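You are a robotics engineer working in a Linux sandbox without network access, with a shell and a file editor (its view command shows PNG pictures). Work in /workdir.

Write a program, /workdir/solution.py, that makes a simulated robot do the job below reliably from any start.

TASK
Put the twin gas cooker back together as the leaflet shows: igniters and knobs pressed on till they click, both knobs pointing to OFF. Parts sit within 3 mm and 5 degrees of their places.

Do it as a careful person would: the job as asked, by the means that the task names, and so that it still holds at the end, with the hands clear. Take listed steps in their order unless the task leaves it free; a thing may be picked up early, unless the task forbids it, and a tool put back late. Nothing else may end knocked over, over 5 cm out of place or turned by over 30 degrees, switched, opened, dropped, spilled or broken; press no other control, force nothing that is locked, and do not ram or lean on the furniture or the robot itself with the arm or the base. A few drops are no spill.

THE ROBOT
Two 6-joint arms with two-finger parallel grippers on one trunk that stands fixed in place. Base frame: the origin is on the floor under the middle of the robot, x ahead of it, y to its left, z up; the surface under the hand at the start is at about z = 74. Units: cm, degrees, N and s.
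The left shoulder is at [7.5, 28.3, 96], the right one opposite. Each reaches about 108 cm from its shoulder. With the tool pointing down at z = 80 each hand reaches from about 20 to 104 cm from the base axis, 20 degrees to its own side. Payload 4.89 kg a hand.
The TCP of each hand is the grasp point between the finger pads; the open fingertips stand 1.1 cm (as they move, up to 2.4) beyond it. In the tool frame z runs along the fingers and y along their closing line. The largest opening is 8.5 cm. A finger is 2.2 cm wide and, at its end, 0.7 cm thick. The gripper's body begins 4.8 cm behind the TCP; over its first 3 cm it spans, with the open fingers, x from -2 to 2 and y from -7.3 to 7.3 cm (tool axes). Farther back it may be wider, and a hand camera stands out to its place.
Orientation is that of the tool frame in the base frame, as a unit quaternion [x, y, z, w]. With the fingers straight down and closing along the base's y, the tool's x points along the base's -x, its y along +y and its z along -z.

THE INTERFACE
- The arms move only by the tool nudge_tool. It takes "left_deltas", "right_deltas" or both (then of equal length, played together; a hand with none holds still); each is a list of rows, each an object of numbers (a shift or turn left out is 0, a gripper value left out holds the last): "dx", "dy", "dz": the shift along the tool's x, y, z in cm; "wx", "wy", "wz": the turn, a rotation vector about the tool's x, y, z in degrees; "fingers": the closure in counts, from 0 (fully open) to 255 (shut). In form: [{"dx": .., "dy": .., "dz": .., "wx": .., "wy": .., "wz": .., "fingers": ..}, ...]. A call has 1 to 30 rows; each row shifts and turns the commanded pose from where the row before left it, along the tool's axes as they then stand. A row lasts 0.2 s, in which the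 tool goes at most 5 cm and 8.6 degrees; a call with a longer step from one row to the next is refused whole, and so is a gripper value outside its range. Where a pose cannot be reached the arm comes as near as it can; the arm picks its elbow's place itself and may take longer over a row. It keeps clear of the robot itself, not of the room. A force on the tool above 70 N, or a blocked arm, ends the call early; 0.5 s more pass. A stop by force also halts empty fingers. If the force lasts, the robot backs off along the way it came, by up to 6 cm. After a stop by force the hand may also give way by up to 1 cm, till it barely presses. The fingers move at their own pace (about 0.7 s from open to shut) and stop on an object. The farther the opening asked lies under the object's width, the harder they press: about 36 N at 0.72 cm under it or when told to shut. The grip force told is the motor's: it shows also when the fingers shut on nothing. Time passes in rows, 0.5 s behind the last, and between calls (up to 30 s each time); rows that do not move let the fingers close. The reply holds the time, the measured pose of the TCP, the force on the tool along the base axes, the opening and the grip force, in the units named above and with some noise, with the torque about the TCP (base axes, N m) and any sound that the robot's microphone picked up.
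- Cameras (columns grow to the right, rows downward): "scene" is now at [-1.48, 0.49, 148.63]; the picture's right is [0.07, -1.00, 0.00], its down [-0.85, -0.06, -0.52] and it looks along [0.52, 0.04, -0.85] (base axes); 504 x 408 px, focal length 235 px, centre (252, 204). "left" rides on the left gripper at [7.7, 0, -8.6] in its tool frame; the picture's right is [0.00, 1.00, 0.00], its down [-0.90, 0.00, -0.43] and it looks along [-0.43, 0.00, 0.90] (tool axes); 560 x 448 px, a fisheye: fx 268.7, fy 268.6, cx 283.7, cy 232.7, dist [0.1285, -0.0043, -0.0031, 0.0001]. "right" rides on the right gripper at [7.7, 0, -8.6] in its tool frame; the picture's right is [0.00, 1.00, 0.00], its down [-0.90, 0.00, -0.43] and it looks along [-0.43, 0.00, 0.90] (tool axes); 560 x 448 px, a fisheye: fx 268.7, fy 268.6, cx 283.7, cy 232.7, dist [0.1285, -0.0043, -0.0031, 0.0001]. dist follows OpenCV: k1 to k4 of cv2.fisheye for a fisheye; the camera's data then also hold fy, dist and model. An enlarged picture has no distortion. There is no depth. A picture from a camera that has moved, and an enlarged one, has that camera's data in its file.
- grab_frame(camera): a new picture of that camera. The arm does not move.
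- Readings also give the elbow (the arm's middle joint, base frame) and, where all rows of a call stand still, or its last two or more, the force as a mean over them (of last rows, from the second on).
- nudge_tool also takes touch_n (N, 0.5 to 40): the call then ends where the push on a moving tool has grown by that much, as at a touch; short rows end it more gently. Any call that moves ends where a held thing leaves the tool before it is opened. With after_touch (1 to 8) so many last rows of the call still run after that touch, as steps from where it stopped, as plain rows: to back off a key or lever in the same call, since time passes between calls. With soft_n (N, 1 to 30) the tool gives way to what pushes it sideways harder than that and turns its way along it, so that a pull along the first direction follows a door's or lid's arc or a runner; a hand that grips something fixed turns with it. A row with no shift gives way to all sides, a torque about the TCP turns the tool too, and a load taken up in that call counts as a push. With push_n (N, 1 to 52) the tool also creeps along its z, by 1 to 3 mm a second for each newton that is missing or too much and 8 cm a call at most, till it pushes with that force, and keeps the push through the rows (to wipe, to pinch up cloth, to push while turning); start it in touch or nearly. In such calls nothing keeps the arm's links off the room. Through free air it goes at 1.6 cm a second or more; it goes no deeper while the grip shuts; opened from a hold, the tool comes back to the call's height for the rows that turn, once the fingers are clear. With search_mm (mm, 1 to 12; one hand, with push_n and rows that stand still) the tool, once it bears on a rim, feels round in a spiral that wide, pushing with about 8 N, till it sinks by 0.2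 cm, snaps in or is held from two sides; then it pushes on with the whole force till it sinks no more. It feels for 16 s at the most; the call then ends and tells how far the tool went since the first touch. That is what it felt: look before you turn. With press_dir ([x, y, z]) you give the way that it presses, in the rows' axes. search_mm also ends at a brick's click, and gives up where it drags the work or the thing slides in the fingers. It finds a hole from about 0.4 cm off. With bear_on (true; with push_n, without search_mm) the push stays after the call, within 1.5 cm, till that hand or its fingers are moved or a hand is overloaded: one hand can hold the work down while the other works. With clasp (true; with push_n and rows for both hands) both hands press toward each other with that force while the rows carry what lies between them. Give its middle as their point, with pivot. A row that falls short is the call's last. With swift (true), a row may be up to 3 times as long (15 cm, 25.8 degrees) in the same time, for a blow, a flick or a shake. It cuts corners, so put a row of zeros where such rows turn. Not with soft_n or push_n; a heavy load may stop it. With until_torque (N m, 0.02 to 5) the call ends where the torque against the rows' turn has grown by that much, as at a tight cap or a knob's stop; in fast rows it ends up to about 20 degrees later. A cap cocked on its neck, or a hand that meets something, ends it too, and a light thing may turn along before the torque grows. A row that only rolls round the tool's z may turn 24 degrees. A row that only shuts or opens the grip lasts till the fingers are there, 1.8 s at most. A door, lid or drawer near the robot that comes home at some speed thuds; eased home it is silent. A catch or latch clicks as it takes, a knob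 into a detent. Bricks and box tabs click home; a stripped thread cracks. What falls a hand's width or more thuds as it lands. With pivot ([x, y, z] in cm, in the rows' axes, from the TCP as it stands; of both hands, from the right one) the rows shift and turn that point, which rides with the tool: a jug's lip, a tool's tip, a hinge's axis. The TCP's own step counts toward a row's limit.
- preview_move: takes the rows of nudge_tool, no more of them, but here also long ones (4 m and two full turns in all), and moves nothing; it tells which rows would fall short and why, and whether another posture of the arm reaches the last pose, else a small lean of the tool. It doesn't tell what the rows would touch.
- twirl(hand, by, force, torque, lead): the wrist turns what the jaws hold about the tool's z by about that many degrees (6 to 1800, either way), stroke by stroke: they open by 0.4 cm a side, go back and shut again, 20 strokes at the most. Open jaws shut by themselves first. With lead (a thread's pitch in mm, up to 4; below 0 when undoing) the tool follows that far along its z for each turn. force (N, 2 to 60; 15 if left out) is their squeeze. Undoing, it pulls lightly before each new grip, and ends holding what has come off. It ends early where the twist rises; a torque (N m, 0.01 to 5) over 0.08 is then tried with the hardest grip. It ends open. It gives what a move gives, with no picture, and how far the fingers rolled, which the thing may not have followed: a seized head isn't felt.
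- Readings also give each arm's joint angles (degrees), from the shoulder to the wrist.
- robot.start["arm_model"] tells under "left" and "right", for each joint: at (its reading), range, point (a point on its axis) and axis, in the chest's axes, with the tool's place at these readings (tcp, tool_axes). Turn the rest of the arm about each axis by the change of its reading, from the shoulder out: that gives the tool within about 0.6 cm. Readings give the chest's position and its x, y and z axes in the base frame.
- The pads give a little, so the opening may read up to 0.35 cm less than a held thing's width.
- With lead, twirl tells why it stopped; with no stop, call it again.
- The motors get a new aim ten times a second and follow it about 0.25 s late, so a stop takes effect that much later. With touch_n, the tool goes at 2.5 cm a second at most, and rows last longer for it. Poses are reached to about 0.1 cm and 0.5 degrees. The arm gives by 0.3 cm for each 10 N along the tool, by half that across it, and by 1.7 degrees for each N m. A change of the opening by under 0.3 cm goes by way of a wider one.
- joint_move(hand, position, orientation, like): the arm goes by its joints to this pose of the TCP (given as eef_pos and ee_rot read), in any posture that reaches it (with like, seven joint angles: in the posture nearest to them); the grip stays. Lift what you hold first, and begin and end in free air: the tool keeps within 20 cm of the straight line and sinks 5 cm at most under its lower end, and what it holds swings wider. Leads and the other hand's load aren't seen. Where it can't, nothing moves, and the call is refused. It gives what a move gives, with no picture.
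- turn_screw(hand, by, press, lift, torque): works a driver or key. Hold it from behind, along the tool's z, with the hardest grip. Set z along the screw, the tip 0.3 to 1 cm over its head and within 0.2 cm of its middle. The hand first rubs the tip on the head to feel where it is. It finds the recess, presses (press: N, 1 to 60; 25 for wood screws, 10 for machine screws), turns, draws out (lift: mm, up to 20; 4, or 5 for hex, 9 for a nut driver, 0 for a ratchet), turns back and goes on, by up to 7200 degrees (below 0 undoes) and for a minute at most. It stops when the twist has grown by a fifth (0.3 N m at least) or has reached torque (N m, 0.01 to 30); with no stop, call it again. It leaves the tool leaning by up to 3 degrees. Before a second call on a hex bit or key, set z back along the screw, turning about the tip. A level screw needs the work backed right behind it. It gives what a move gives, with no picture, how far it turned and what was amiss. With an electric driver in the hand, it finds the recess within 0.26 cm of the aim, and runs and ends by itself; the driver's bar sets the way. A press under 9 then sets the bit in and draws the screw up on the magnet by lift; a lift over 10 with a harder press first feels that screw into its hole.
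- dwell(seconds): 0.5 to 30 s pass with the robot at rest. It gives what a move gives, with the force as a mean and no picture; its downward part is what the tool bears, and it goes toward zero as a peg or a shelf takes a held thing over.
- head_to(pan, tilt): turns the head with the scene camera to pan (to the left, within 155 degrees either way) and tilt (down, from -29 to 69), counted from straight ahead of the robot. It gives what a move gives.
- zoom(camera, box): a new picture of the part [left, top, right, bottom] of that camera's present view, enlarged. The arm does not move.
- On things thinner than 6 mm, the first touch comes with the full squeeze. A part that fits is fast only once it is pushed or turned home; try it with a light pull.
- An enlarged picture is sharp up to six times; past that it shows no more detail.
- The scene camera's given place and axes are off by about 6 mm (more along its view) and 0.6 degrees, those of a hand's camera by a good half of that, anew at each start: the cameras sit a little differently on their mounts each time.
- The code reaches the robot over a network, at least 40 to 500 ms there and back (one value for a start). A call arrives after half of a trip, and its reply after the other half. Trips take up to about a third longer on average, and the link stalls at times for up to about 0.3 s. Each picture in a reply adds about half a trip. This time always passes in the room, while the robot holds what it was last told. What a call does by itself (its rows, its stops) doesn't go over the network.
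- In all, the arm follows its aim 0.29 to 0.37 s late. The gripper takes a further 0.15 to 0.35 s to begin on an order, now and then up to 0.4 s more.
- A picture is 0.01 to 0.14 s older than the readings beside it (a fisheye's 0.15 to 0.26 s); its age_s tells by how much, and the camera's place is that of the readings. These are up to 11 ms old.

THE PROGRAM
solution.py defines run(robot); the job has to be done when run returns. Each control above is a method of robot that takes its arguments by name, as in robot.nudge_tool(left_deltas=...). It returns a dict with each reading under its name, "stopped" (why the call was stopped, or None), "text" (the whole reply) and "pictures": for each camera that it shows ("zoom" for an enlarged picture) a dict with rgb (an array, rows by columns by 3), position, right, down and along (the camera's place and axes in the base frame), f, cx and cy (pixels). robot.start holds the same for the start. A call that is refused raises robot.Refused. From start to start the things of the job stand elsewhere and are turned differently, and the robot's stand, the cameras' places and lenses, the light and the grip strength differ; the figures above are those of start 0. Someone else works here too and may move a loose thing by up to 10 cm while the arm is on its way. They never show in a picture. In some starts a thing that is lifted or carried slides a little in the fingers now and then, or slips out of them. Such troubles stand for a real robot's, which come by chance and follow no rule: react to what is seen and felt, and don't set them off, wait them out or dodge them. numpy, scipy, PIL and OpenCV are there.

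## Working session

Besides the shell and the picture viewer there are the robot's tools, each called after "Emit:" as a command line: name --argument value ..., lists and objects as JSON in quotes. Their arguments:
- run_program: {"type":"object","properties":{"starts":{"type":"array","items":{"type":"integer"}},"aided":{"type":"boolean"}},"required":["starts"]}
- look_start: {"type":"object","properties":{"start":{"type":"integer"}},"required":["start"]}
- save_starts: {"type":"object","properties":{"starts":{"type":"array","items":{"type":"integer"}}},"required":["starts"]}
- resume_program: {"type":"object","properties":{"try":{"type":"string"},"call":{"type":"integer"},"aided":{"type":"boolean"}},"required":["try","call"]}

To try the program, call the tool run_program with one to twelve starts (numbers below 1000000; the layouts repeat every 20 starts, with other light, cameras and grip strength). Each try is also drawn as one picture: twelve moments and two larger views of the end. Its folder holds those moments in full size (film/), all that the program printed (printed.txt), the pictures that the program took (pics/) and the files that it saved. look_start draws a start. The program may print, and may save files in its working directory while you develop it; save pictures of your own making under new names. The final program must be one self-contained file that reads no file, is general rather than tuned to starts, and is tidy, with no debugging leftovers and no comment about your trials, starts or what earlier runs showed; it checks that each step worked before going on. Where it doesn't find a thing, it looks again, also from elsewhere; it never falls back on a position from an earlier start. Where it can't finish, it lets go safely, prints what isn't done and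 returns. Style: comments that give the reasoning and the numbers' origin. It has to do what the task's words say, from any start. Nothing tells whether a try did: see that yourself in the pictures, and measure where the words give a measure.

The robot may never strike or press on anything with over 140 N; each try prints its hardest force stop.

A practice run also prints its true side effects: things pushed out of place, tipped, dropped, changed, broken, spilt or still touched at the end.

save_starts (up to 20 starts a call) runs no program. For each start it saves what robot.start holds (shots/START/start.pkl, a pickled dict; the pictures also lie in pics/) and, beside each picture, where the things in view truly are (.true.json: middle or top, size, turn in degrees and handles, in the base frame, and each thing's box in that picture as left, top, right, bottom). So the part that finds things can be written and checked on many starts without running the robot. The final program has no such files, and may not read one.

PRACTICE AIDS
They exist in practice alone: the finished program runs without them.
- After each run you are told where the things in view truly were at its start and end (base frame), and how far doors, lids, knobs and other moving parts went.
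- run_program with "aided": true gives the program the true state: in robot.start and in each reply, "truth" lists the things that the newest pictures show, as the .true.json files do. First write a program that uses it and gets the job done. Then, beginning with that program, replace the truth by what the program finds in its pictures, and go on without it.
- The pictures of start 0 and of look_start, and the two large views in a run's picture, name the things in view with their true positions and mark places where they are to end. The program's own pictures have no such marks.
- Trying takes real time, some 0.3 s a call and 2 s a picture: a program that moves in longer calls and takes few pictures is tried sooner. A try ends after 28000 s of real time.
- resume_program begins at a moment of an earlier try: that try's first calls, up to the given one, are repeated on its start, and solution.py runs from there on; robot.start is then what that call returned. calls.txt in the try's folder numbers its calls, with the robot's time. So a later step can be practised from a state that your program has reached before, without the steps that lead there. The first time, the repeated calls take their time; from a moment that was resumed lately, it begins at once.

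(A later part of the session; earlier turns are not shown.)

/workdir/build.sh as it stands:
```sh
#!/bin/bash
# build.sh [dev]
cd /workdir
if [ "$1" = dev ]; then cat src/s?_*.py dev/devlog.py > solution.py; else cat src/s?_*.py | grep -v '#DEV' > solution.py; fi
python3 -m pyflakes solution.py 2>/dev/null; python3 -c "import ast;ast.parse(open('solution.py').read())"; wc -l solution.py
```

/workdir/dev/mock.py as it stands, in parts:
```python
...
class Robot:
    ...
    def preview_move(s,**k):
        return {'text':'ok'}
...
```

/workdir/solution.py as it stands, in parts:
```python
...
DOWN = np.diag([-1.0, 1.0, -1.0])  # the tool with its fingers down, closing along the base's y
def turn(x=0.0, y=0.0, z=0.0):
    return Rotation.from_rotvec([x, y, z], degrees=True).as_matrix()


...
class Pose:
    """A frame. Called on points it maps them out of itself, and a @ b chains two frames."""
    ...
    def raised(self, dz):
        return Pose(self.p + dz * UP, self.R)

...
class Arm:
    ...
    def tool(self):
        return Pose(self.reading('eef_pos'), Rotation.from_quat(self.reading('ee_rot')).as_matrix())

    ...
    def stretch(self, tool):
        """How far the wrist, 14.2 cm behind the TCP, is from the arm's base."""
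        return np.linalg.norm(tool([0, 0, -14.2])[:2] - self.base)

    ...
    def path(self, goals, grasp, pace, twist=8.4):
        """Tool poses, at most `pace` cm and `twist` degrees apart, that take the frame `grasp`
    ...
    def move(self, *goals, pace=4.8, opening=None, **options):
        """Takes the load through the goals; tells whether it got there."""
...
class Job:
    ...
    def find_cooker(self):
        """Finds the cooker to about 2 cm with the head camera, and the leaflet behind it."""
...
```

Emit:
run_program --starts '[322,323,324,325,327,328,329,330,331,332,333,337]' --aided true

```text
start 322: the program ran to its end; ended at 620 s after 348 calls; force stops 0; side effects: none; picture: runs/016_start322/film.png
truly, at the start (base frame, cm): cooker body middle [53.1, 9.4, 77.2], turned -91.0 degrees; burner base middle [46.6, 39.6, 75.2], turned -95.0 degrees; flame ring middle [54.6, 35.9, 74.8], turned -84.0 degrees; burner cap middle [66.6, 41.2, 74.6], turned 84.0 degrees; wind guard middle [34.9, 53.2, 76.6], turned 20.0 degrees; crepe pan middle [57.4, 59.4, 75.2], turned -92.0 degrees; burner base middle [37.5, -24.7, 75.2], turned 140.0 degrees; flame ring middle [58.6, -14.5, 74.8], turned -163.0 degrees; burner cap middle [33.3, -8.7, 74.6], turned -113.0 degrees; wind guard middle [62.7, -29.3, 76.6], turned -122.0 degrees; crepe pan middle [39.2, -38.3, 75.2], turned 93.0 degrees; spark igniter middle [29.7, 31.8, 75.5], turned -17.0 degrees; gas knob middle [40.6, 33.1, 75.3], turned -102.0 degrees; spark igniter middle [35.9, 32.7, 75.5], turned -86.0 degrees; gas knob middle [31.3, 14.1, 75.3], turned -35.0 degrees; leaflet middle [77.9, 10.0, 87.3], turned -90.0 degrees
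truly, at the end (base frame, cm): cooker body middle [53.1, 9.4, 77.2], turned -91.0 degrees; wind guard middle [55.3, 18.4, 81.6], turned -27.0 degrees; crepe pan middle [55.3, 18.4, 84.7], turned -155.0 degrees; wind guard middle [55.0, 0.3, 81.6], turned -92.0 degrees; crepe pan middle [55.0, 0.3, 84.7], turned 150.0 degrees; gas knob middle [44.0, 18.6, 80.5], turned -91.0 degrees; gas knob middle [43.7, 0.6, 80.5], turned -91.0 degrees; bottle plate middle [42.5, -84.0, 75.7], turned -94.0 degrees
grip [31.9, 32.3]
cal left n=7 0.91 mount [ 0.24  0.26 -0.49  0.13 -0.48 -0.02] err [0.05 0.03 0.  ] -0.2
cal right n=7 0.91 mount [ 0.16  0.29  0.23  0.17 -0.09 -0.09] err [ 0.04  0.04 -0.06] -0.1
NOT SEATED burner cap [ 0.59 -0.45  0.  ] 0.0 clicked False err [ 0.6  -0.46 -0.06] tilt 0.0/0 z [81.9, 83.0]
The cooker is together.

start 323: the program ran to its end; ended at 772 s after 400 calls; force stops 0; side effects: none; picture: runs/016_start323/film.png
truly, at the start (base frame, cm): cooker body middle [60.0, 7.6, 77.2], turned -89.0 degrees; burner base middle [41.6, 18.2, 75.2], turned -22.0 degrees; flame ring middle [40.5, 29.1, 74.8], turned 173.0 degrees; burner cap middle [64.8, 32.8, 74.6], turned -43.0 degrees; wind guard middle [48.0, 43.0, 76.6], turned -89.0 degrees; crepe pan middle [69.1, 49.2, 75.2], turned -157.0 degrees; burner base middle [39.9, -4.0, 75.2], turned 91.0 degrees; flame ring middle [61.7, -22.5, 74.8], turned -135.0 degrees; burner cap middle [52.2, -19.4, 74.6], turned -161.0 degrees; wind guard middle [77.7, -38.4, 76.6], turned -27.0 degrees; crepe pan middle [50.2, -40.3, 75.2], turned 93.0 degrees; spark igniter middle [50.3, 31.2, 75.5], turned -141.0 degrees; gas knob middle [41.9, 10.8, 75.3], turned -52.0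 degrees; spark igniter middle [45.8, 32.5, 75.5], turned 89.0 degrees; gas knob middle [43.1, -21.0, 75.3], turned -168.0 degrees; leaflet middle [87.1, 4.0, 87.3], turned -87.0 degrees
truly, at the end (base frame, cm): cooker body middle [60.0, 7.6, 77.2], turned -89.0 degrees; wind guard middle [61.8, 16.6, 81.6], turned -121.0 degrees; crepe pan middle [61.8, 16.6, 84.7], turned 177.0 degrees; wind guard middle [62.2, -1.3, 81.6], turned 3.0 degrees; crepe pan middle [62.2, -1.3, 84.7], turned 130.0 degrees; gas knob middle [50.5, 16.5, 80.5], turned -89.0 degrees; gas knob middle [50.9, -1.5, 80.5], turned -89.0 degrees
grip [28.3, 28.3]
cal left n=7 0.90 mount [-0.12 -0.14 -0.33  0.07 -0.17 -0.13] err [-0.01  0.05 -0.02] 0.2
cal right n=7 0.90 mount [ 0.02 -0.56  0.34  0.18 -0.36  0.08] err [-0.02  0.06  0.01] 0.2
stop ['move', 'travel'] stopped in row 8 (right hand): the held thing left the tool; the commanded pose is now the
Looking again: the burner cap slipped out of the fingers.
stop ['move', 'travel'] stopped in row 23 (right hand): the held thing left the tool; the commanded pose is now th
Looking again: the wind guard slipped out of the fingers.
Looking again: the crepe pan is not where it was seen.
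The cooker is together.

start 324: the program ran to its end; ended at 757 s after 357 calls; force stops 0; side effects: none; picture: runs/016_start324/film.png
truly, at the start (base frame, cm): cooker body middle [62.5, 15.0, 77.2], turned -90.0 degrees; burner base middle [66.3, 41.8, 75.2], turned -56.0 degrees; flame ring middle [76.0, 41.4, 74.8], turned -176.0 degrees; burner cap middle [43.6, 27.4, 74.6], turned 49.0 degrees; wind guard middle [45.2, 57.5, 76.6], turned -97.0 degrees; crepe pan middle [68.6, 60.3, 75.2], turned 152.0 degrees; burner base middle [59.8, -7.8, 75.2], turned -93.0 degrees; flame ring middle [52.3, -11.6, 74.8], turned 24.0 degrees; burner cap middle [43.2, 2.2, 74.6], turned 154.0 degrees; wind guard middle [74.8, -20.7, 76.6], turned -121.0 degrees; crepe pan middle [51.2, -32.8, 75.2], turned -72.0 degrees; spark igniter middle [51.2, -19.6, 75.5], turned 144.0 degrees; gas knob middle [39.9, 19.7, 75.3], turned 168.0 degrees; spark igniter middle [43.5, 39.5, 75.5], turned -131.0 degrees; gas knob middle [45.4, -6.8, 75.3], turned -2.0 degrees; leaflet middle [87.9, 15.0, 87.3], turned -90.0 degrees
truly, at the end (base frame, cm): cooker body middle [62.5, 15.0, 77.2], turned -90.0 degrees; wind guard middle [64.5, 24.0, 81.6], turned -144.0 degrees; crepe pan middle [64.6, 24.0, 84.7], turned 123.0 degrees; wind guard middle [64.5, 5.9, 81.6], turned -109.0 degrees; crepe pan middle [64.6, 5.9, 84.7], turned -49.0 degrees; gas knob middle [53.2, 24.0, 80.5], turned -90.0 degrees; gas knob middle [53.2, 6.0, 80.5], turned -90.0 degrees; bottle plate middle [52.5, -79.0, 75.7], turned -94.0 degrees
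grip [31.7, 31.1]
cal left n=7 0.91 mount [-0.03 -0.12 -0.09 -0.23 -0.18 -0.03] err [-0.   -0.    0.01] -0.0
cal right n=6 0.91 mount [-0.27  0.04 -0.55 -0.17 -0.21 -0.01] err [-0.   -0.   -0.03] -0.1
stop ['move', 'lift'] stopped in row 16 (right hand): the held thing left the tool; the commanded pose is now th
Looking again: the crepe pan slipped out of the fingers.
The cooker is together.

start 325: the program ran to its end; ended at 1217 s after 543 calls; force stops 0; side effects: none; picture: runs/016_start325/film.png
truly, at the start (base frame, cm): cooker body middle [62.5, -5.0, 77.2], turned -90.0 degrees; burner base middle [43.4, -4.9, 75.2], turned 128.0 degrees; flame ring middle [61.2, 18.2, 74.8], turned -108.0 degrees; burner cap middle [72.3, 22.7, 74.6], turned 91.0 degrees; wind guard middle [48.6, 34.6, 76.6], turned -95.0 degrees; crepe pan middle [76.5, 35.3, 75.2], turned 178.0 degrees; burner base middle [42.5, -30.2, 75.2], turned -45.0 degrees; flame ring middle [70.1, -31.8, 74.8], turned -167.0 degrees; burner cap middle [50.9, -28.7, 74.6], turned -95.0 degrees; wind guard middle [83.1, -48.0, 76.6], turned -78.0 degrees; crepe pan middle [49.6, -46.0, 75.2], turned -18.0 degrees; spark igniter middle [53.9, 23.1, 75.5], turned 92.0 degrees; gas knob middle [42.8, 6.6, 75.3], turned 11.0 degrees; spark igniter middle [44.1, 11.4, 75.5], turned 128.0 degrees; gas knob middle [62.9, -31.7, 75.3], turned -168.0 degrees; leaflet middle [87.9, -5.0, 87.3], turned -90.0 degrees
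truly, at the end (base frame, cm): cooker body middle [62.5, -5.0, 77.2], turned -90.0 degrees; burner base middle [64.5, 4.0, 80.2], turned 158.0 degrees; flame ring middle [64.5, 4.0, 81.6], turned -68.0 degrees; burner cap middle [64.6, 4.0, 82.5], turned 16.0 degrees; wind guard middle [63.4, 1.1, 82.1], turned -129.0 degrees; crepe pan middle [70.8, 19.7, 77.2], turned 140.0 degrees; wind guard middle [64.5, -13.9, 81.6], turned -62.0 degrees; crepe pan middle [64.5, -14.0, 84.7], turned 10.0 degrees; spark igniter middle [64.5, -0.3, 80.6], turned 122.0 degrees; gas knob middle [42.8, 6.6, 75.3], turned 11.0 degrees; gas knob middle [62.9, -31.7, 75.3], turned -168.0 degrees
grip [16.2, 18.1]
cal left n=7 0.91 mount [ 0.42  0.18  0.09  0.03 -0.01 -0.09] err [ 0.   -0.01 -0.01] -0.1
cal right n=7 0.91 mount [ 0.04 -0.28 -0.4  -0.26 -0.21 -0.01] err [ 0.   -0.01 -0.03] -0.1
RETRY crepe pan err [0.04 0.07 0.06] tilt 46.0/47 z [82.6, 96.2]
Looking again: the left arm was held up on its way.
Looking again: the crepe pan is not in the fingers as it should be.
RETRY crepe pan err [-1.16 -2.47  1.54] tilt 56.0/72 z [78.6, 100.0]
stop ['move', 'lift'] stopped in row 6 (left hand): the held thing left the tool; the commanded pose is now the 
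Looking again: the crepe pan slipped out of the fingers.
UNSEATED wind guard 1 0.28 [ 0.29 -0.13  0.  ] 0.0
FALSE wind guard [ 29.3 -24.1  74. ] 36.7
Looking again: the wind guard is not where it was seen.
MISSING 1 of 4
MISSING 1 of 4
MISSING 1 of 4
Looking again: no wind guard is to be seen.
FALSE wind guard [ 29.1 -24.1  74. ] 36.9
Looking again: the wind guard is not where it was seen.
MISSING 1 of 4
MISSING 1 of 4
MISSING 1 of 4
Looking again: no wind guard is to be seen.
FALSE wind guard [ 29.1 -24.1  74. ] 36.8
Looking again: the wind guard is not where it was seen.
MISSING 1 of 4
MISSING 1 of 4
MISSING 1 of 4
Looking again: no wind guard is to be seen.
FALSE wind guard [ 29.1 -24.2  74. ] 36.9
Not done: the left wind guard, the left crepe pan, the right gas knob, the left gas knob.

start 327: the program ran to its end; ended at 2084 s after 4687 calls; force stops 0; side effects: none; picture: runs/016_start327/film.png
truly, at the start (base frame, cm): cooker body middle [47.2, 9.9, 77.2], turned -90.0 degrees; burner base middle [43.8, 33.1, 75.2], turned 4.0 degrees; flame ring middle [27.6, 34.3, 74.8], turned -24.0 degrees; burner cap middle [52.8, 33.6, 74.6], turned 103.0 degrees; wind guard middle [35.5, 50.9, 76.6], turned -68.0 degrees; crepe pan middle [56.7, 52.1, 75.2], turned 12.0 degrees; burner base middle [56.0, -14.5, 75.2], turned -63.0 degrees; flame ring middle [26.3, -16.5, 74.8], turned 157.0 degrees; burner cap middle [37.3, -17.8, 74.6], turned -74.0 degrees; wind guard middle [57.6, -29.9, 76.6], turned 25.0 degrees; crepe pan middle [36.5, -34.2, 75.2], turned 174.0 degrees; spark igniter middle [44.7, 39.5, 75.5], turned -24.0 degrees; gas knob middle [30.0, 10.5, 75.3], turned -96.0 degrees; spark igniter middle [30.4, 19.8, 75.5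], turned 135.0 degrees; gas knob middle [27.6, -9.6, 75.3], turned -5.0 degrees; leaflet middle [72.0, 12.7, 87.3], turned -90.0 degrees
truly, at the end (base frame, cm): cooker body middle [47.2, 9.9, 77.2], turned -90.0 degrees; burner base middle [49.2, 18.9, 80.2], turned -116.0 degrees; flame ring middle [27.6, 34.3, 74.8], turned -24.0 degrees; burner cap middle [52.8, 33.6, 74.6], turned 103.0 degrees; wind guard middle [35.5, 50.9, 76.6], turned -68.0 degrees; crepe pan middle [56.7, 52.1, 75.2], turned 12.0 degrees; burner base middle [49.3, 0.9, 80.2], turned -77.0 degrees; flame ring middle [49.3, 0.9, 81.6], turned -172.0 degrees; burner cap middle [37.3, -17.8, 74.6], turned -74.0 degrees; wind guard middle [57.6, -29.9, 76.6], turned 25.0 degrees; crepe pan middle [36.5, -34.2, 75.2], turned 174.0 degrees; spark igniter middle [49.1, 14.6, 80.6], turned -69.0 degrees; gas knob middle [30.0, 10.5, 75.3], turned -96.0 degrees; spark igniter middle [49.2, 5.2, 80.6], turned 135.0 degrees; gas knob middle [27.6, -9.6, 75.3], turned -5.0 degrees; water pan middle [52.0, -84.5, 78.2], turned -87.0 degrees
grip [32.7, 32.8]
cal left n=7 0.91 mount [ 0.05  0.07  0.09 -0.32 -0.02 -0.07] err [-0.01 -0.02 -0.03] 0.3
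cal right n=7 0.91 mount [ 0.05  0.12  0.25  0.13 -0.14  0.24] err [-0.01  0.    0.03] 0.4
SLIDE flame ring
Looking again: no hand can take the flame ring.
SLIDE flame ring
Looking again: no hand can take the flame ring.
SLIDE flame ring
Looking again: no hand can take the flame ring.
SLIDE flame ring
Looking again: no hand can take the flame ring.
SLIDE flame ring
Looking again: no hand can take the flame ring.
SLIDE flame ring
Looking again: no hand can take the flame ring.
SLIDE flame ring
Looking again: no hand can take the flame ring.
Not done: the left flame ring, the right burner cap, the left burner cap, the right wind guard, the left wind guard, the right crepe pan, the left crepe pan, the right gas knob, the left gas knob.

start 328: the program ran to its end; ended at 749 s after 951 calls; force stops 0; side effects: none; picture: runs/016_start328/film.png
truly, at the start (base frame, cm): cooker body middle [51.8, 11.7, 77.2], turned -87.0 degrees; burner base middle [27.5, 39.3, 75.2], turned 81.0 degrees; flame ring middle [37.0, 36.8, 74.8], turned 179.0 degrees; burner cap middle [51.4, 36.0, 74.6], turned -64.0 degrees; wind guard middle [36.6, 59.9, 76.6], turned 109.0 degrees; crepe pan middle [57.7, 52.2, 75.2], turned -167.0 degrees; burner base middle [54.1, -13.2, 75.2], turned 155.0 degrees; flame ring middle [62.0, -16.6, 74.8], turned -104.0 degrees; burner cap middle [38.3, -12.5, 74.6], turned 146.0 degrees; wind guard middle [71.9, -36.1, 76.6], turned -48.0 degrees; crepe pan middle [42.3, -33.5, 75.2], turned 67.0 degrees; spark igniter middle [44.0, 37.1, 75.5], turned 42.0 degrees; gas knob middle [32.5, 10.3, 75.3], turned 100.0 degrees; spark igniter middle [45.1, -12.5, 75.5], turned 87.0 degrees; gas knob middle [32.0, 27.9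, 75.3], turned -99.0 degrees; leaflet middle [77.1, 10.4, 87.3], turned -89.0 degrees
truly, at the end (base frame, cm): cooker body middle [51.8, 11.7, 77.2], turned -87.0 degrees; burner base middle [27.5, 39.3, 75.2], turned 81.0 degrees; flame ring middle [37.0, 36.8, 74.8], turned 179.0 degrees; burner cap middle [51.4, 36.0, 74.6], turned -64.0 degrees; wind guard middle [36.6, 59.9, 76.6], turned 109.0 degrees; crepe pan middle [57.7, 52.2, 75.2], turned -167.0 degrees; burner base middle [54.3, 2.8, 80.2], turned 143.0 degrees; flame ring middle [62.0, -16.6, 74.8], turned -104.0 degrees; burner cap middle [38.3, -12.5, 74.6], turned 146.0 degrees; wind guard middle [71.9, -36.1, 76.6], turned -48.0 degrees; crepe pan middle [42.3, -33.5, 75.2], turned 67.0 degrees; spark igniter middle [53.5, 16.5, 80.6], turned 27.0 degrees; gas knob middle [32.5, 10.3, 75.3], turned 100.0 degrees; spark igniter middle [54.0, 7.1, 80.6], turned 135.0 degrees; gas knob middle [32.0, 27.9, 75.3], turned -99.0 degrees; bottle plate middle [42.5, -84.0, 75.7], turned -94.0 degrees
grip [23.1, 16.3]
cal left n=7 0.90 mount [-0.11 -0.09 -0.07  0.17 -0.14 -0.09] err [-0.03 -0.02 -0.01] 0.2
cal right n=7 0.92 mount [-0.26 -0.25  0.81  0.14  0.56 -0.01] err [-0.02 -0.02  0.02] 0.1
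SLIDE burner base
Looking again: no hand can take the burner base.
SLIDE burner base
Looking again: no hand can take the burner base.
SLIDE burner base
Looking again: no hand can take the burner base.
SLIDE burner base
Looking again: no hand can take the burner base.
SLIDE burner base
Looking again: no hand can take the burner base.
SLIDE burner base
Looking again: no hand can take the burner base.
SLIDE burner base
Looking again: no hand can take the burner base.
Not done: the left burner base, the right flame ring, the left flame ring, the right burner cap, the left burner cap, the right wind guard, the left wind guard, the right crepe pan, the left crepe pan, the right gas knob, the left gas knob.

start 329: the program ran to its end; ended at 491 s after 215 calls; force stops 0; side effects: none; picture: runs/016_start329/film.png
truly, at the start (base frame, cm): cooker body middle [51.7, 0.5, 77.2], turned -90.0 degrees; burner base middle [39.4, 26.2, 75.2], turned -115.0 degrees; flame ring middle [53.5, 22.7, 74.8], turned 96.0 degrees; burner cap middle [54.5, 31.4, 74.6], turned -154.0 degrees; wind guard middle [42.2, 47.6, 76.6], turned -118.0 degrees; crepe pan middle [64.4, 47.1, 75.2], turned 109.0 degrees; burner base middle [33.8, -7.4, 75.2], turned -70.0 degrees; flame ring middle [51.0, -23.0, 74.8], turned 127.0 degrees; burner cap middle [37.2, -28.8, 74.6], turned 100.0 degrees; wind guard middle [73.7, -37.1, 76.6], turned -30.0 degrees; crepe pan middle [37.7, -45.3, 75.2], turned 42.0 degrees; spark igniter middle [34.8, 4.4, 75.5], turned 70.0 degrees; gas knob middle [31.9, 15.9, 75.3], turned -46.0 degrees; spark igniter middle [33.1, -20.6, 75.5], turned 177.0 degrees; gas knob middle [30.1, -28.8, 75.3], turned 41.0 degrees; leaflet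 middle [78.0, 0.2, 87.3], turned -89.0 degrees
truly, at the end (base frame, cm): cooker body middle [51.7, 0.5, 77.2], turned -90.0 degrees; burner base middle [39.4, 26.2, 75.2], turned -115.0 degrees; flame ring middle [53.5, 22.7, 74.8], turned 96.0 degrees; burner cap middle [54.5, 31.4, 74.6], turned -154.0 degrees; wind guard middle [42.2, 47.6, 76.6], turned -118.0 degrees; crepe pan middle [64.4, 47.1, 75.2], turned 109.0 degrees; burner base middle [39.5, -8.5, 80.3], turned -58.0 degrees; flame ring middle [51.0, -23.0, 74.8], turned 127.0 degrees; burner cap middle [37.2, -28.8, 74.6], turned 100.0 degrees; wind guard middle [73.7, -37.1, 76.6], turned -30.0 degrees; crepe pan middle [37.7, -45.3, 75.2], turned 42.0 degrees; spark igniter middle [53.8, 5.1, 80.6], turned 69.0 degrees; gas knob middle [31.9, 15.9, 75.3], turned -46.0 degrees; spark igniter middle [53.7, -4.3, 80.6], turned 160.0 degrees; gas knob middle [30.1, -28.8, 75.3], turned 41.0 degrees
grip [17.6, 16.1]
cal left n=7 0.89 mount [-0.1  -0.18 -0.73 -0.07 -0.24  0.19] err [ 0.05 -0.04 -0.03] -0.1
cal right n=7 0.92 mount [ 0.    0.24 -0.06 -0.31  0.45  0.16] err [ 0.03 -0.05  0.01] -0.2
stop ['move', 'travel'] stopped in row 7 (right hand): the held thing left the tool; the commanded pose is now the
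Looking again: the burner base slipped out of the fingers.
stop ['move', 'travel'] stopped in row 11 (right hand): the held thing left the tool; the commanded pose is now th
Looking again: the burner base slipped out of the fingers.
SLIDE burner base
Looking again: no hand can take the burner base.
SLIDE burner base
Looking again: no hand can take the burner base.
SLIDE burner base
Looking again: no hand can take the burner base.
SLIDE burner base
Looking again: no hand can take the burner base.
SLIDE burner base
Looking again: no hand can take the burner base.
Not done: the right burner base, the left burner base, the right flame ring, the left flame ring, the right burner cap, the left burner cap, the right wind guard, the left wind guard, the right crepe pan, the left crepe pan, the right gas knob, the left gas knob.

start 330: the program ran to its end; ended at 673 s after 338 calls; force stops 0; side effects: none; picture: runs/016_start330/film.png
truly, at the start (base frame, cm): cooker body middle [63.4, -0.5, 77.2], turned -89.0 degrees; burner base middle [51.1, 23.6, 75.2], turned -100.0 degrees; flame ring middle [67.5, 24.8, 74.8], turned 107.0 degrees; burner cap middle [75.5, 28.6, 74.6], turned -102.0 degrees; wind guard middle [42.8, 45.4, 76.6], turned 140.0 degrees; crepe pan middle [65.0, 43.6, 75.2], turned 171.0 degrees; burner base middle [53.6, -27.8, 75.2], turned 9.0 degrees; flame ring middle [71.8, -26.1, 74.8], turned -18.0 degrees; burner cap middle [43.7, -14.1, 74.6], turned 45.0 degrees; wind guard middle [73.6, -42.0, 76.6], turned 64.0 degrees; crepe pan middle [44.0, -44.6, 75.2], turned -62.0 degrees; spark igniter middle [59.5, -24.6, 75.5], turned 88.0 degrees; gas knob middle [40.3, 10.9, 75.3], turned 39.0 degrees; spark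 igniter middle [45.8, 29.3, 75.5], turned 158.0 degrees; gas knob middle [43.4, 2.2, 75.3], turned 83.0 degrees; leaflet middle [87.9, 0.0, 87.3], turned -90.0 degrees
truly, at the end (base frame, cm): cooker body middle [63.4, -0.5, 77.2], turned -89.0 degrees; wind guard middle [65.4, 8.6, 81.6], turned 94.0 degrees; crepe pan middle [65.4, 8.5, 84.7], turned 141.0 degrees; wind guard middle [65.5, -9.5, 81.6], turned 95.0 degrees; crepe pan middle [65.5, -9.5, 84.7], turned -18.0 degrees; gas knob middle [54.0, 8.4, 80.5], turned -89.0 degrees; gas knob middle [54.2, -9.6, 80.5], turned -89.0 degrees
grip [33.6, 33.5]
cal left n=7 0.91 mount [ 0.13 -0.01  0.12 -0.29 -0.01 -0.12] err [ 0.03  0.   -0.  ] -0.3
cal right n=7 0.91 mount [-0.01 -0.35  0.41 -0.19 -0.08 -0.06] err [ 0.03 -0.01 -0.02] -0.4
The cooker is together.

start 331: the program ran to its end; ended at 719 s after 362 calls; force stops 0; side effects: none; picture: runs/016_start331/film.png
truly, at the start (base frame, cm): cooker body middle [62.8, 7.1, 77.2], turned -89.0 degrees; burner base middle [42.4, 9.9, 75.2], turned -6.0 degrees; flame ring middle [41.6, 17.3, 74.8], turned -92.0 degrees; burner cap middle [51.1, 30.7, 74.6], turned -158.0 degrees; wind guard middle [50.4, 45.4, 76.6], turned -143.0 degrees; crepe pan middle [75.4, 49.3, 75.2], turned -82.0 degrees; burner base middle [65.8, -24.0, 75.2], turned 172.0 degrees; flame ring middle [59.4, -16.1, 74.8], turned -85.0 degrees; burner cap middle [45.3, -20.7, 74.6], turned 144.0 degrees; wind guard middle [81.6, -27.8, 76.6], turned 101.0 degrees; crepe pan middle [47.8, -39.8, 75.2], turned -115.0 degrees; spark igniter middle [45.5, -6.5, 75.5], turned 97.0 degrees; gas knob middle [40.9, 29.8, 75.3], turned -143.0 degrees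; spark igniter middle [74.9, 30.8, 75.5], turned 12.0 degrees; gas knob middle [40.8, -7.3, 75.3], turned 151.0 degrees; leaflet middle [87.9, 5.0, 87.3], turned -90.0 degrees
truly, at the end (base frame, cm): cooker body middle [62.8, 7.1, 77.2], turned -89.0 degrees; wind guard middle [64.7, 16.0, 81.6], turned -171.0 degrees; crepe pan middle [64.7, 16.0, 84.7], turned -116.0 degrees; wind guard middle [64.8, -1.8, 81.6], turned 117.0 degrees; crepe pan middle [64.9, -1.9, 84.7], turned -70.0 degrees; gas knob middle [53.4, 16.0, 80.5], turned -90.0 degrees; gas knob middle [53.6, -2.0, 80.5], turned -89.0 degrees
grip [20.4, 29.2]
cal left n=7 0.93 mount [ 0.41 -0.25  0.09  0.19  0.01  0.04] err [-0.03 -0.05  0.03] -0.4
cal right n=7 0.91 mount [ 0.25 -0.16 -0.02 -0.31 -0.13 -0.17] err [-0.02 -0.06  0.03] -0.5
stop ['move', 'travel'] stopped in row 8 (right hand): the held thing left the tool; the commanded pose is now the
Looking again: the wind guard slipped out of the fingers.
harder gas knob 20 gap -0.00 clicked True
The cooker is together.

start 332: the program ran to its end; ended at 767 s after 381 calls; force stops 0; side effects: none; picture: runs/016_start332/film.png
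truly, at the start (base frame, cm): cooker body middle [52.6, 11.6, 77.2], turned -93.0 degrees; burner base middle [45.1, 38.5, 75.2], turned -83.0 degrees; flame ring middle [32.5, 39.3, 74.8], turned 169.0 degrees; burner cap middle [57.4, 36.4, 74.6], turned -71.0 degrees; wind guard middle [40.9, 55.1, 76.6], turned 91.0 degrees; crepe pan middle [65.0, 51.0, 75.2], turned -178.0 degrees; burner base middle [42.1, -11.4, 75.2], turned 175.0 degrees; flame ring middle [62.4, -15.2, 74.8], turned -53.0 degrees; burner cap middle [45.7, -24.0, 74.6], turned -104.0 degrees; wind guard middle [59.8, -30.7, 76.6], turned -169.0 degrees; crepe pan middle [40.9, -39.2, 75.2], turned 101.0 degrees; spark igniter middle [29.6, 4.1, 75.5], turned 59.0 degrees; gas knob middle [38.0, -18.9, 75.3], turned 16.0 degrees; spark igniter middle [33.5, -6.5, 75.5], turned 76.0 degrees; gas knob middle [35.2, 28.7, 75.3], turned -180.0 degrees; leaflet middle [77.9, 10.0, 87.3], turned -90.0 degrees
truly, at the end (base frame, cm): cooker body middle [52.6, 11.6, 77.2], turned -93.0 degrees; wind guard middle [55.2, 20.3, 81.6], turned 44.0 degrees; crepe pan middle [55.3, 20.3, 84.7], turned 165.0 degrees; wind guard middle [54.1, 2.4, 81.6], turned -126.0 degrees; crepe pan middle [54.2, 2.4, 84.7], turned 158.0 degrees; gas knob middle [42.8, 3.1, 80.5], turned -93.0 degrees; gas knob middle [43.8, 21.1, 80.5], turned -93.0 degrees; bottle plate middle [42.5, -84.0, 75.7], turned -94.0 degrees
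grip [27.8, 28.1]
cal left n=7 0.90 mount [-0.33 -0.23 -0.81  0.48 -0.05  0.03] err [ 0.   -0.06 -0.07] -0.4
cal right n=7 0.90 mount [0.1  0.01 0.33 0.11 0.11 0.15] err [-0.01 -0.03 -0.01] -0.2
Looking again: the burner base is not where it was seen.
stop ['move', 'travel'] stopped in row 8 (right hand): the held thing left the tool; the commanded pose is now the
Looking again: the wind guard slipped out of the fingers.
FALSE wind guard [ 60.3 -31.1  74. ] 1.4
The cooker is together.

start 333: the program ran to its end; ended at 672 s after 330 calls; force stops 0; side effects: none; picture: runs/016_start333/film.png
truly, at the start (base frame, cm): cooker body middle [52.5, 4.4, 77.2], turned -90.0 degrees; burner base middle [41.3, 28.3, 75.2], turned 161.0 degrees; flame ring middle [32.9, 33.4, 74.8], turned -158.0 degrees; burner cap middle [50.6, 29.2, 74.6], turned -146.0 degrees; wind guard middle [40.1, 49.2, 76.6], turned -30.0 degrees; crepe pan middle [64.8, 46.2, 75.2], turned -120.0 degrees; burner base middle [31.9, -11.9, 75.2], turned 87.0 degrees; flame ring middle [63.7, -27.1, 74.8], turned -170.0 degrees; burner cap middle [41.5, -21.1, 74.6], turned -179.0 degrees; wind guard middle [59.6, -44.7, 76.6], turned -1.0 degrees; crepe pan middle [37.4, -36.4, 75.2], turned 79.0 degrees; spark igniter middle [34.1, 19.7, 75.5], turned -125.0 degrees; gas knob middle [31.0, 9.1, 75.3], turned -160.0 degrees; spark igniter middle [50.5, -20.0, 75.5], turned -67.0 degrees; gas knob middle [29.2, -1.8, 75.3], turned 115.0 degrees; leaflet middle [77.9, 5.0, 87.3], turned -90.0 degrees
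truly, at the end (base frame, cm): cooker body middle [52.5, 4.4, 77.2], turned -90.0 degrees; wind guard middle [54.6, 13.4, 81.6], turned -92.0 degrees; crepe pan middle [54.5, 13.4, 84.7], turned -151.0 degrees; wind guard middle [54.5, -4.7, 81.6], turned 27.0 degrees; crepe pan middle [54.5, -4.7, 84.7], turned 126.0 degrees; gas knob middle [43.3, 13.5, 80.5], turned -90.0 degrees; gas knob middle [43.2, -4.5, 80.5], turned -91.0 degrees
grip [20.3, 21.4]
cal left n=7 0.92 mount [-0.12  0.44 -0.08 -0.19 -0.06 -0.34] err [0.02 0.   0.01] -0.3
cal right n=7 0.91 mount [-0.07 -0.07  0.53 -0.    0.   -0.06] err [ 0.03  0.   -0.03] -0.3
The cooker is together.

start 337: the program ran to its end; ended at 665 s after 338 calls; force stops 0; side effects: none; picture: runs/016_start337/film.png
truly, at the start (base frame, cm): cooker body middle [57.5, 5.0, 77.2], turned -90.0 degrees; burner base middle [45.6, 37.2, 75.2], turned -15.0 degrees; flame ring middle [67.3, 28.1, 74.8], turned -131.0 degrees; burner cap middle [39.0, 21.9, 74.6], turned 89.0 degrees; wind guard middle [41.3, 49.3, 76.6], turned -179.0 degrees; crepe pan middle [64.4, 45.2, 75.2], turned 95.0 degrees; burner base middle [61.1, -20.7, 75.2], turned -75.0 degrees; flame ring middle [73.6, -20.9, 74.8], turned -94.0 degrees; burner cap middle [44.7, -22.8, 74.6], turned -179.0 degrees; wind guard middle [61.1, -35.8, 76.6], turned -79.0 degrees; crepe pan middle [42.2, -39.4, 75.2], turned 175.0 degrees; spark igniter middle [37.6, -10.3, 75.5], turned -19.0 degrees; gas knob middle [40.1, 15.1, 75.3], turned -180.0 degrees; spark igniter middle [39.0, 1.9, 75.5], turned 40.0 degrees; gas knob middle [52.4, -19.5, 75.3], turned -180.0 degrees; leaflet middle [82.9, 5.0, 87.3], turned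 -90.0 degrees
truly, at the end (base frame, cm): cooker body middle [57.5, 5.0, 77.2], turned -90.0 degrees; wind guard middle [59.5, 14.0, 81.6], turned 137.0 degrees; crepe pan middle [59.5, 13.9, 84.7], turned 64.0 degrees; wind guard middle [59.4, -3.9, 81.6], turned -49.0 degrees; crepe pan middle [59.4, -4.0, 84.7], turned -139.0 degrees; gas knob middle [48.2, 14.0, 80.5], turned -90.0 degrees; gas knob middle [48.2, -4.0, 80.5], turned -90.0 degrees
grip [20.2, 20.3]
cal left n=7 0.91 mount [-0.05 -0.1  -0.6   0.22  0.43 -0.17] err [-0.01  0.01 -0.04] -0.1
cal right n=7 0.91 mount [ 0.3  -0.08  0.47 -0.04 -0.15  0.17] err [ 0.01 -0.02 -0.02] -0.1
The cooker is together.
```

```bash
cd /workdir/runs; grep -n "== crepe" 016_start325/log.txt; awk '/== crepe pan 1/{c++} c==1' 016_start325/log.txt | grep -v " pic " | cut -c1-260 | head -48
```

```text
314:== crepe pan -1 right yaws -15 15 lean 61
346:== crepe pan 1 left yaws -0 -30 lean 65
397:== crepe pan 1 left yaws -60 -30 lean 65
425:== crepe pan 1 left yaws -0 -15 lean 65
== crepe pan 1 left yaws -0 -30 lean 65
    travel/move l t 518.0 [76.31, 27.33, 82.41] y-0 t0.3 F [-0.1, 0.2, 0.5] T [0.01, -0.02, -0.04] w 2.07   
close crepe pan 0.98 moved 0.22 err [ 0.   -0.04  0.03] tilt 0.0/0 z [74.0, 76.5]
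    grip/move l t 520.0 [76.54, 27.51, 79.35] y-0 t0.2 F [-0.2, 0.0, 0.2] T [0.0, -0.02, 0.03] w 2.07   
    grip/move l t 522.1 [76.44, 27.53, 77.69] y-0 t0.2 F [0.3, -1.2, 0.1] T [-0.01, 0.03, 0.02] w 2.07 {'touch_n': 5}  
    grip/set_fingers l t 523.7 [76.42, 27.43, 77.74] y0 t0.4 F [0.1, 0.3, -0.3] T [0.21, -0.08, 0.02] w 0.6   
gripped 0.91 err [-0.02  0.01 -0.07] tilt 0.0/0 z [74.0, 76.5]
    lift/move l t 530.8 [76.37, 38.16, 91.64] y0 t58.7 F [-0.2, 0.1, -3.4] T [-0.06, -0.03, 0.03] w 0.54   
grasp crepe pan 0.93 change [0.08 0.06 0.26] [ 1.5 -1.3 -0.3] err [0.09 0.13 0.06] tilt 63.0/64 z [75.5, 91.5]
    travel/move l t 539.4 [65.6, 12.33, 102.68] y-24 t60.2 F [-0.7, -1.0, -4.5] T [-0.02, 0.01, 0.02] w 0.54   
    travel/move l t 541.9 [66.08, 6.59, 102.19] y-29 t60.3 F [-0.5, -0.1, -3.9] T [0.0, 0.03, -0.01] w 0.54   
grasp crepe pan 0.88 change [-0. -0.  0.] [ 0.   0.1 -0. ] err [0.06 0.07 0.07] tilt 64.6/65 z [86.1, 102.0]
cooker 0.38 -> 0.38 shift 0.12
    lower/move l t 545.0 [66.13, 6.64, 99.97] y-29 t60.4 F [0.8, 0.0, -3.4] T [-0.02, -0.01, 0.0] w 0.54   
    lower/move l t 546.4 [66.07, 6.59, 99.36] y-29 t60.4 F [0.3, 0.9, -4.6] T [-0.04, 0.07, -0.02] w 0.54 {'touch_n': 10} stopped in row 3 (left hand): the force on the tool changed by as much 
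    lower/move l t 553.2 [64.17, 3.55, 96.88] y-30 t42.2 F [0.2, -0.2, -2.5] T [-0.1, 0.07, 0.02] w 0.54 {'touch_n': 3} stopped in row 30 (left hand): the force on the tool changed by as muc 
touch gap 5.18
    push_home/press l t 555.0 [64.08, 3.42, 96.8] y-30 t41.8 F [-1.6, -1.6, 0.4] T [-0.13, 0.04, -0.02] w 0.54 {'push_n': 5, 'soft_n': 1.5}  
pressed gap 5.12 clicked False
RETRY crepe pan err [0.04 0.07 0.06] tilt 46.0/47 z [82.6, 96.2]
    lift/move l t 561.7 [70.78, 14.67, 103.8] y11 t89.2 F [0.1, 0.2, -4.1] T [0.16, -0.11, 0.0] w 0.54   
    lift/move l t 568.5 [71.44, 15.33, 103.39] y109 t93.1 F [-0.2, 0.3, -3.8] T [0.12, -0.09, 0.01] w 0.54   
    lift/move l t 575.0 [72.14, 16.96, 104.41] y149 t100.9 F [0.3, -0.3, -4.1] T [0.16, -0.11, 0.01] w 0.54   
grasp crepe pan 0.77 change [ 0.35  0.01 -0.15] [-0.1 -2.4 -2. ] err [-0.22 -1.04  0.33] tilt 110.7/104 z [89.1, 105.8]
    travel/move l t 579.8 [72.38, 15.68, 103.91] y104 t99.1 F [1.1, 0.4, -4.4] T [0.1, -0.12, -0.01] w 0.54   ['left hand out of reach, approached as far as the arm can: row 13 (row 13: joint 3 at its end (1 is at the shoulder); short by 0.3 cm and 1.0 degrees
SETBACK the left arm was held up on its way
    back_off/move l t 586.8 [72.41, 15.64, 94.06] y104 t99.1 F [0.7, -0.8, -3.8] T [0.16, -0.14, 0.0] w 0.54 {'touch_n': 3} stopped in row 30 (left hand): the force on the tool changed by as muc 
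    let_go/set_fingers l t 587.9 [72.33, 15.69, 94.04] y104 t99.4 F [-0.5, -0.8, -0.3] T [0.02, 0.0, 0.0] w 2.09   
    travel/move l t 595.8 [64.14, 26.15, 104.94] y11 t44.1 F [0.7, -0.6, 0.1] T [-0.08, -0.01, -0.01] w 8.52   
    travel/move l t 600.4 [63.5, 31.1, 110.01] y0 t10.2 F [0.3, -0.5, 0.3] T [0.01, 0.02, -0.02] w 8.52   
    travel/move l t 604.5 [54.51, 3.99, 94.83] y-0 t0.3 F [0.3, 0.3, 0.5] T [0.02, -0.02, -0.01] w 8.52   
    travel/move l t 609.4 [45.07, 52.02, 105.98] y-0 t0.1 F [0.7, -0.7, 0.6] T [0.04, 0.01, 0.01] w 8.52   
    travel/move r t 613.9 [63.46, -40.96, 110.09] y0 t10.1 F [0.7, 0.5, -0.2] T [0.03, 0.02, 0.0] w 8.51   
    travel/move r t 618.0 [54.44, -13.95, 94.75] y-0 t0.1 F [0.3, -0.1, -0.3] T [0.03, -0.02, 0.01] w 8.51   
cooker 0.78 -> 0.79 shift 0.06
seat crepe pan -1 0.88 [-0.01  0.02  0.  ] 0.0
seat wind guard 1 0.73 [-0.08 -0.1   0.  ] 0.0
found gas knob 0.82 [42.8  6.6 74. ]
found gas knob 0.79 [ 62.9 -31.7  74. ]
found crepe pan 0.78 [72.2 19.4 74. ]
    travel/move r t 631.6 [44.94, -51.94, 105.87] y-0 t0.0 F [-0.2, -0.3, 0.0] T [-0.02, -0.01, -0.01] w 8.51   
```

```bash
cd /workdir/runs; grep -v "^    " 016_start329/log.txt | grep -E "base|SETBACK|SLIDE" | cut -c1-200 | head -30; grep -B2 "SETBACK the burner base slipped" 016_start329/log.txt | cut -c1-250; grep -i "preview" 016_start327/calls.txt | head -3 | cut -c1-300; grep -B12 -A3 "NOT SEATED" 016_start322/log.txt | cut -c1-200
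```

```text
found burner base 0.89 [33.8 -7.4 74. ]
found burner base 0.83 [39.3 26.2 74. ]
== burner base -1 right yaws -0 45 lean 0
close burner base 0.91 moved 0.04 err [-0.01 -0.06 -0.01] tilt 0.0/0 z [74.0, 76.4]
SETBACK the burner base slipped out of the fingers
found burner base 0.89 [33.8 -8.1 74. ]
found burner base 0.84 [39.4 26.2 74. ]
== burner base -1 right yaws -0 45 lean 0
close burner base 0.90 moved 0.02 err [-0.03 -0.06 -0.01] tilt 0.0/0 z [74.0, 76.4]
SETBACK the burner base slipped out of the fingers
found burner base 0.86 [39.4 26.1 74. ]
found burner base 0.61 [39.5 -8.6 74. ]
SLIDE burner base
SETBACK no hand can take the burner base
found burner base 0.86 [39.4 26.2 74. ]
found burner base 0.59 [39.5 -8.5 74. ]
SLIDE burner base
SETBACK no hand can take the burner base
found burner base 0.83 [39.4 26.2 74. ]
found burner base 0.59 [39.5 -8.5 74. ]
SLIDE burner base
SETBACK no hand can take the burner base
found burner base 0.86 [39.4 26.2 74. ]
found burner base 0.61 [39.6 -8.5 74. ]
SLIDE burner base
SETBACK no hand can take the burner base
found burner base 0.85 [39.4 26.2 74. ]
found burner base 0.60 [39.5 -8.5 74. ]
SLIDE burner base
SETBACK no hand can take the burner base
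    lift/move r t 197.9 [33.67, -7.36, 78.34] y0 t0.0 F [-0.1, 0.4, -1.1] T [0.02, 0.01, 0.0] w 4.99   
    travel/move r t 199.8 [38.6, -7.69, 83.68] y11 t0.3 F [-1.7, 0.5, 0.4] T [-0.01, -0.19, -0.01] w 0.04  stopped in row 7 (right hand): the held thing left the tool; the comma 
SETBACK the burner base slipped out of the fingers
--
    lift/move r t 253.4 [33.81, -7.97, 78.41] y0 t0.1 F [-0.2, -0.1, -2.1] T [0.0, 0.0, -0.02] w 4.98   
    travel/move r t 256.2 [50.97, -8.33, 85.62] y38 t0.2 F [-1.2, 0.1, 0.6] T [0.0, -0.08, 0.02] w 0.0  stopped in row 11 (right hand): the held thing left the tool; the comm 
SETBACK the burner base slipped out of the fingers
4 10.9 s preview_move
7 17.5 s preview_move
10 23.5 s preview_move
cooker 0.89 -> 0.89 shift 0.04
    lower/move l t 342.3 [55.24, 18.44, 85.0] y-31 t0.4 F [-0.1, 0.0, -1.0] T [-0.01, 0.02, -0.01] w 5.35   
    lower/move l t 343.9 [55.29, 18.42, 84.34] y-31 t0.4 F [0.1, 0.9, -1.5] T [0.05, -0.03, -0.02] w 5.35 {'touch_n': 3} stopped in row 5 (left hand): the force on the tool changed by as much 
touch gap 0.43
    push_home/press l t 345.6 [55.31, 18.39, 83.95] y-31 t0.2 F [0.9, 1.4, 6.6] T [0.08, -0.01, 0.03] w 5.35 {'push_n': 8, 'soft_n': 1.5}  
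pressed gap 0.04 clicked False
    install/release l t 346.9 [55.31, 18.39, 83.95] y-31 t0.2 F [0.3, 0.3, 6.1] T [0.08, -0.02, 0.02] w 5.35 {'soft_n': 1}  
    let_go/set_fingers l t 348.6 [55.32, 18.39, 83.95] y-31 t0.2 F [0.1, 0.0, 0.3] T [0.0, 0.0, 0.02] w 6.27   
    release/move l t 350.1 [55.17, 18.39, 88.16] y-31 t0.2 F [0.4, 0.9, -0.5] T [0.01, -0.01, 0.0] w 6.27   
    pic 050_release_
released burner cap 0.51 err [ 0.6  -0.46 -0.06] tilt 0.0/0 z [81.9, 83.0]
end [ 0.59 -0.45  0.  ] 0.0 -30.0 clicked False
NOT SEATED burner cap [ 0.59 -0.45  0.  ] 0.0 clicked False err [ 0.6  -0.46 -0.06] tilt 0.0/0 z [81.9, 83.0]
== burner cap 1 left yaws -46 -31 lean 0
    travel/move l t 353.3 [56.0, 17.94, 88.49] y-46 t0.1 F [-0.7, -0.2, -0.4] T [-0.03, 0.02, 0.02] w 7.01   
    pic 051_approach_
```

```bash
cd /workdir; cat > dev/exp1.py <<'E'

def run(robot):
    job = Job(robot); job.find_cooker(); L, R = job.arms
    def test(arm, tool):
        rows = arm.rows(arm.path([tool.raised(12), tool], Pose(), 1000, 60))
        t = robot.preview_move(**{f'{arm.name}_deltas': rows})['text']
        if 'fall short' not in t: return 'ok'
        m = re.findall(r'row (\d+): ([^;]*); short by ([0-9.]+)', t)
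        return '%s/%d:%s:%s' % (m[0][0], len(rows), m[0][1].replace('the arm would meet ', '').replace(' (1 is at the shoulder)', '').replace(' at its end', '').replace("the robot's ", ''), m[-1][2]) if m else t[:200]
    for a in job.arms: job.park(a)
    for p in ((27.6, 34.3), (27.5, 39.3), (24, 42)):
        p = np.array([*p, 76.3]); az = np.degrees(np.arctan2(*(p[:2] - L.base)[::-1]))
        print(p, 'right', [(y, test(R, Pose(p, turn(z=y) @ DOWN))) for y in (-30, 75, 160)])
        for s in (0, 10, 20, 30, 40):
            out = []
            for y in (0, 180, 60, -60):
                t = Pose(p, turn(z=az) @ turn(y=s) @ turn(z=y) @ DOWN); out.append((y, test(L, t)))
            print('  left slant', s, 'stretch %.1f' % L.stretch(t), out)
    for park in ((20, 85, 106), (45, 52, 130)):
        L.move(Pose(park, turn(z=40) @ DOWN))
        print('park', L.tool.p, [[test(R, Pose((*p, 76.3), turn(z=y) @ DOWN)) for y in (-30, 75)] for p in ((27.6, 34.3), (27.5, 39.3), (24, 42))])
E
./build.sh dev; cat dev/exp1.py >> solution.py
```

```text
1267 solution.py
```

Emit:
run_program --starts '[327]' --aided true

```text
start 327: the program ran to its end; ended at 46 s after 85 calls; force stops 0; side effects: none; picture: runs/017_start327/film.png
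truly, at the start (base frame, cm): cooker body middle [47.2, 9.9, 77.2], turned -90.0 degrees; burner base middle [43.8, 33.1, 75.2], turned 4.0 degrees; flame ring middle [27.6, 34.3, 74.8], turned -24.0 degrees; burner cap middle [52.8, 33.6, 74.6], turned 103.0 degrees; wind guard middle [35.5, 50.9, 76.6], turned -68.0 degrees; crepe pan middle [56.7, 52.1, 75.2], turned 12.0 degrees; burner base middle [56.0, -14.5, 75.2], turned -63.0 degrees; flame ring middle [26.3, -16.5, 74.8], turned 157.0 degrees; burner cap middle [37.3, -17.8, 74.6], turned -74.0 degrees; wind guard middle [57.6, -29.9, 76.6], turned 25.0 degrees; crepe pan middle [36.5, -34.2, 75.2], turned 174.0 degrees; spark igniter middle [44.7, 39.5, 75.5], turned -24.0 degrees; gas knob middle [30.0, 10.5, 75.3], turned -96.0 degrees; spark igniter middle [30.4, 19.8, 75.5], turned 135.0 degrees; gas knob middle [27.6, -9.6, 75.3], turned -5.0 degrees; leaflet middle [72.0, 12.7, 87.3], turned -90.0 degrees
truly, at the end (base frame, cm): cooker body middle [47.2, 9.9, 77.2], turned -90.0 degrees; burner base middle [43.8, 33.1, 75.2], turned 4.0 degrees; flame ring middle [27.6, 34.3, 74.8], turned -24.0 degrees; burner cap middle [52.8, 33.6, 74.6], turned 103.0 degrees; wind guard middle [35.5, 50.9, 76.6], turned -68.0 degrees; crepe pan middle [56.7, 52.1, 75.2], turned 12.0 degrees; burner base middle [56.0, -14.5, 75.2], turned -63.0 degrees; flame ring middle [26.3, -16.5, 74.8], turned 157.0 degrees; burner cap middle [37.3, -17.8, 74.6], turned -74.0 degrees; wind guard middle [57.6, -29.9, 76.6], turned 25.0 degrees; crepe pan middle [36.5, -34.2, 75.2], turned 174.0 degrees; spark igniter middle [44.7, 39.5, 75.5], turned -24.0 degrees; gas knob middle [30.0, 10.5, 75.3], turned -96.0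 degrees; spark igniter middle [30.4, 19.8, 75.5], turned 135.0 degrees; gas knob middle [27.6, -9.6, 75.3], turned -5.0 degrees; water pan middle [52.0, -84.5, 78.2], turned -87.0 degrees
[27.6 34.3 76.3] right [(-30, '1/2:the other arm:11.2'), (75, '2/3:the other arm:8.0'), (160, '5/5:the other arm:4.1')]
  left slant 0 stretch 22.9 [(0, '2/2:body:8.4'), (180, '5/5:body:8.2'), (60, '2/2:body:8.4'), (-60, '3/3:body:8.4')]
  left slant 10 stretch 25.4 [(0, '2/2:body:1.1'), (180, '5/5:body:1.3'), (60, '3/3:body:1.0'), (-60, '4/4:body:0.7')]
  left slant 20 stretch 27.8 [(0, 'ok'), (180, 'ok'), (60, 'ok'), (-60, 'ok')]
  left slant 30 stretch 30.0 [(0, 'ok'), (180, 'ok'), (60, 'ok'), (-60, 'ok')]
  left slant 40 stretch 32.0 [(0, 'ok'), (180, 'ok'), (60, 'ok'), (-60, 'ok')]
[27.5 39.3 76.3] right [(-30, '1/2:the other arm:14.5'), (75, '2/3:the other arm:10.9'), (160, '5/5:the other arm:7.1')]
  left slant 0 stretch 21.7 [(0, '2/2:body:9.5'), (180, '6/6:body:9.4'), (60, '2/3:body:0.7'), (-60, '3/3:body:9.5')]
  left slant 10 stretch 24.1 [(0, '2/2:body:3.8'), (180, '6/6:body:3.6'), (60, '3/3:body:3.8'), (-60, '3/3:body:3.8')]
  left slant 20 stretch 26.5 [(0, 'ok'), (180, 'ok'), (60, 'ok'), (-60, 'ok')]
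  left slant 30 stretch 28.8 [(0, 'ok'), (180, 'ok'), (60, 'ok'), (-60, 'ok')]
  left slant 40 stretch 30.8 [(0, 'ok'), (180, 'ok'), (60, 'ok'), (-60, 'ok')]
[24.  42.  76.3] right [(-30, '1/2:the other arm:21.4'), (75, '2/3:the other arm:19.1'), (160, '4/5:the other arm:10.9')]
  left slant 0 stretch 18.0 [(0, '1/2:body:2.0'), (180, '4/6:body:0.4'), (60, '2/3:body:4.9'), (-60, '2/3:body:4.6')]
  left slant 10 stretch 20.5 [(0, '2/2:body:8.0'), (180, '6/6:body:7.9'), (60, '2/3:body:1.8'), (-60, '2/3:body:1.8')]
  left slant 20 stretch 22.8 [(0, '2/2:body:2.3'), (180, '6/6:body:2.2'), (60, '3/3:body:2.1'), (-60, '3/3:body:2.1')]
  left slant 30 stretch 25.1 [(0, 'ok'), (180, 'ok'), (60, 'ok'), (-60, 'ok')]
  left slant 40 stretch 27.1 [(0, 'ok'), (180, 'ok'), (60, 'ok'), (-60, 'ok')]
park [ 19.95  84.92 105.8 ] [['1/2:the other arm:7.9', '2/3:the other arm:4.6'], ['1/2:the other arm:12.7', '2/3:the other arm:10.0'], ['1/2:the other arm:15.5', '2/3:the other arm:14.1']]
park [ 44.92  52.01 130.17] [['1/2:the other arm:11.5', '2/3:the other arm:8.0'], ['1/2:the other arm:15.3', '2/3:the other arm:10.9'], ['1/2:the other arm:21.7', '2/3:the other arm:19.1']]
```

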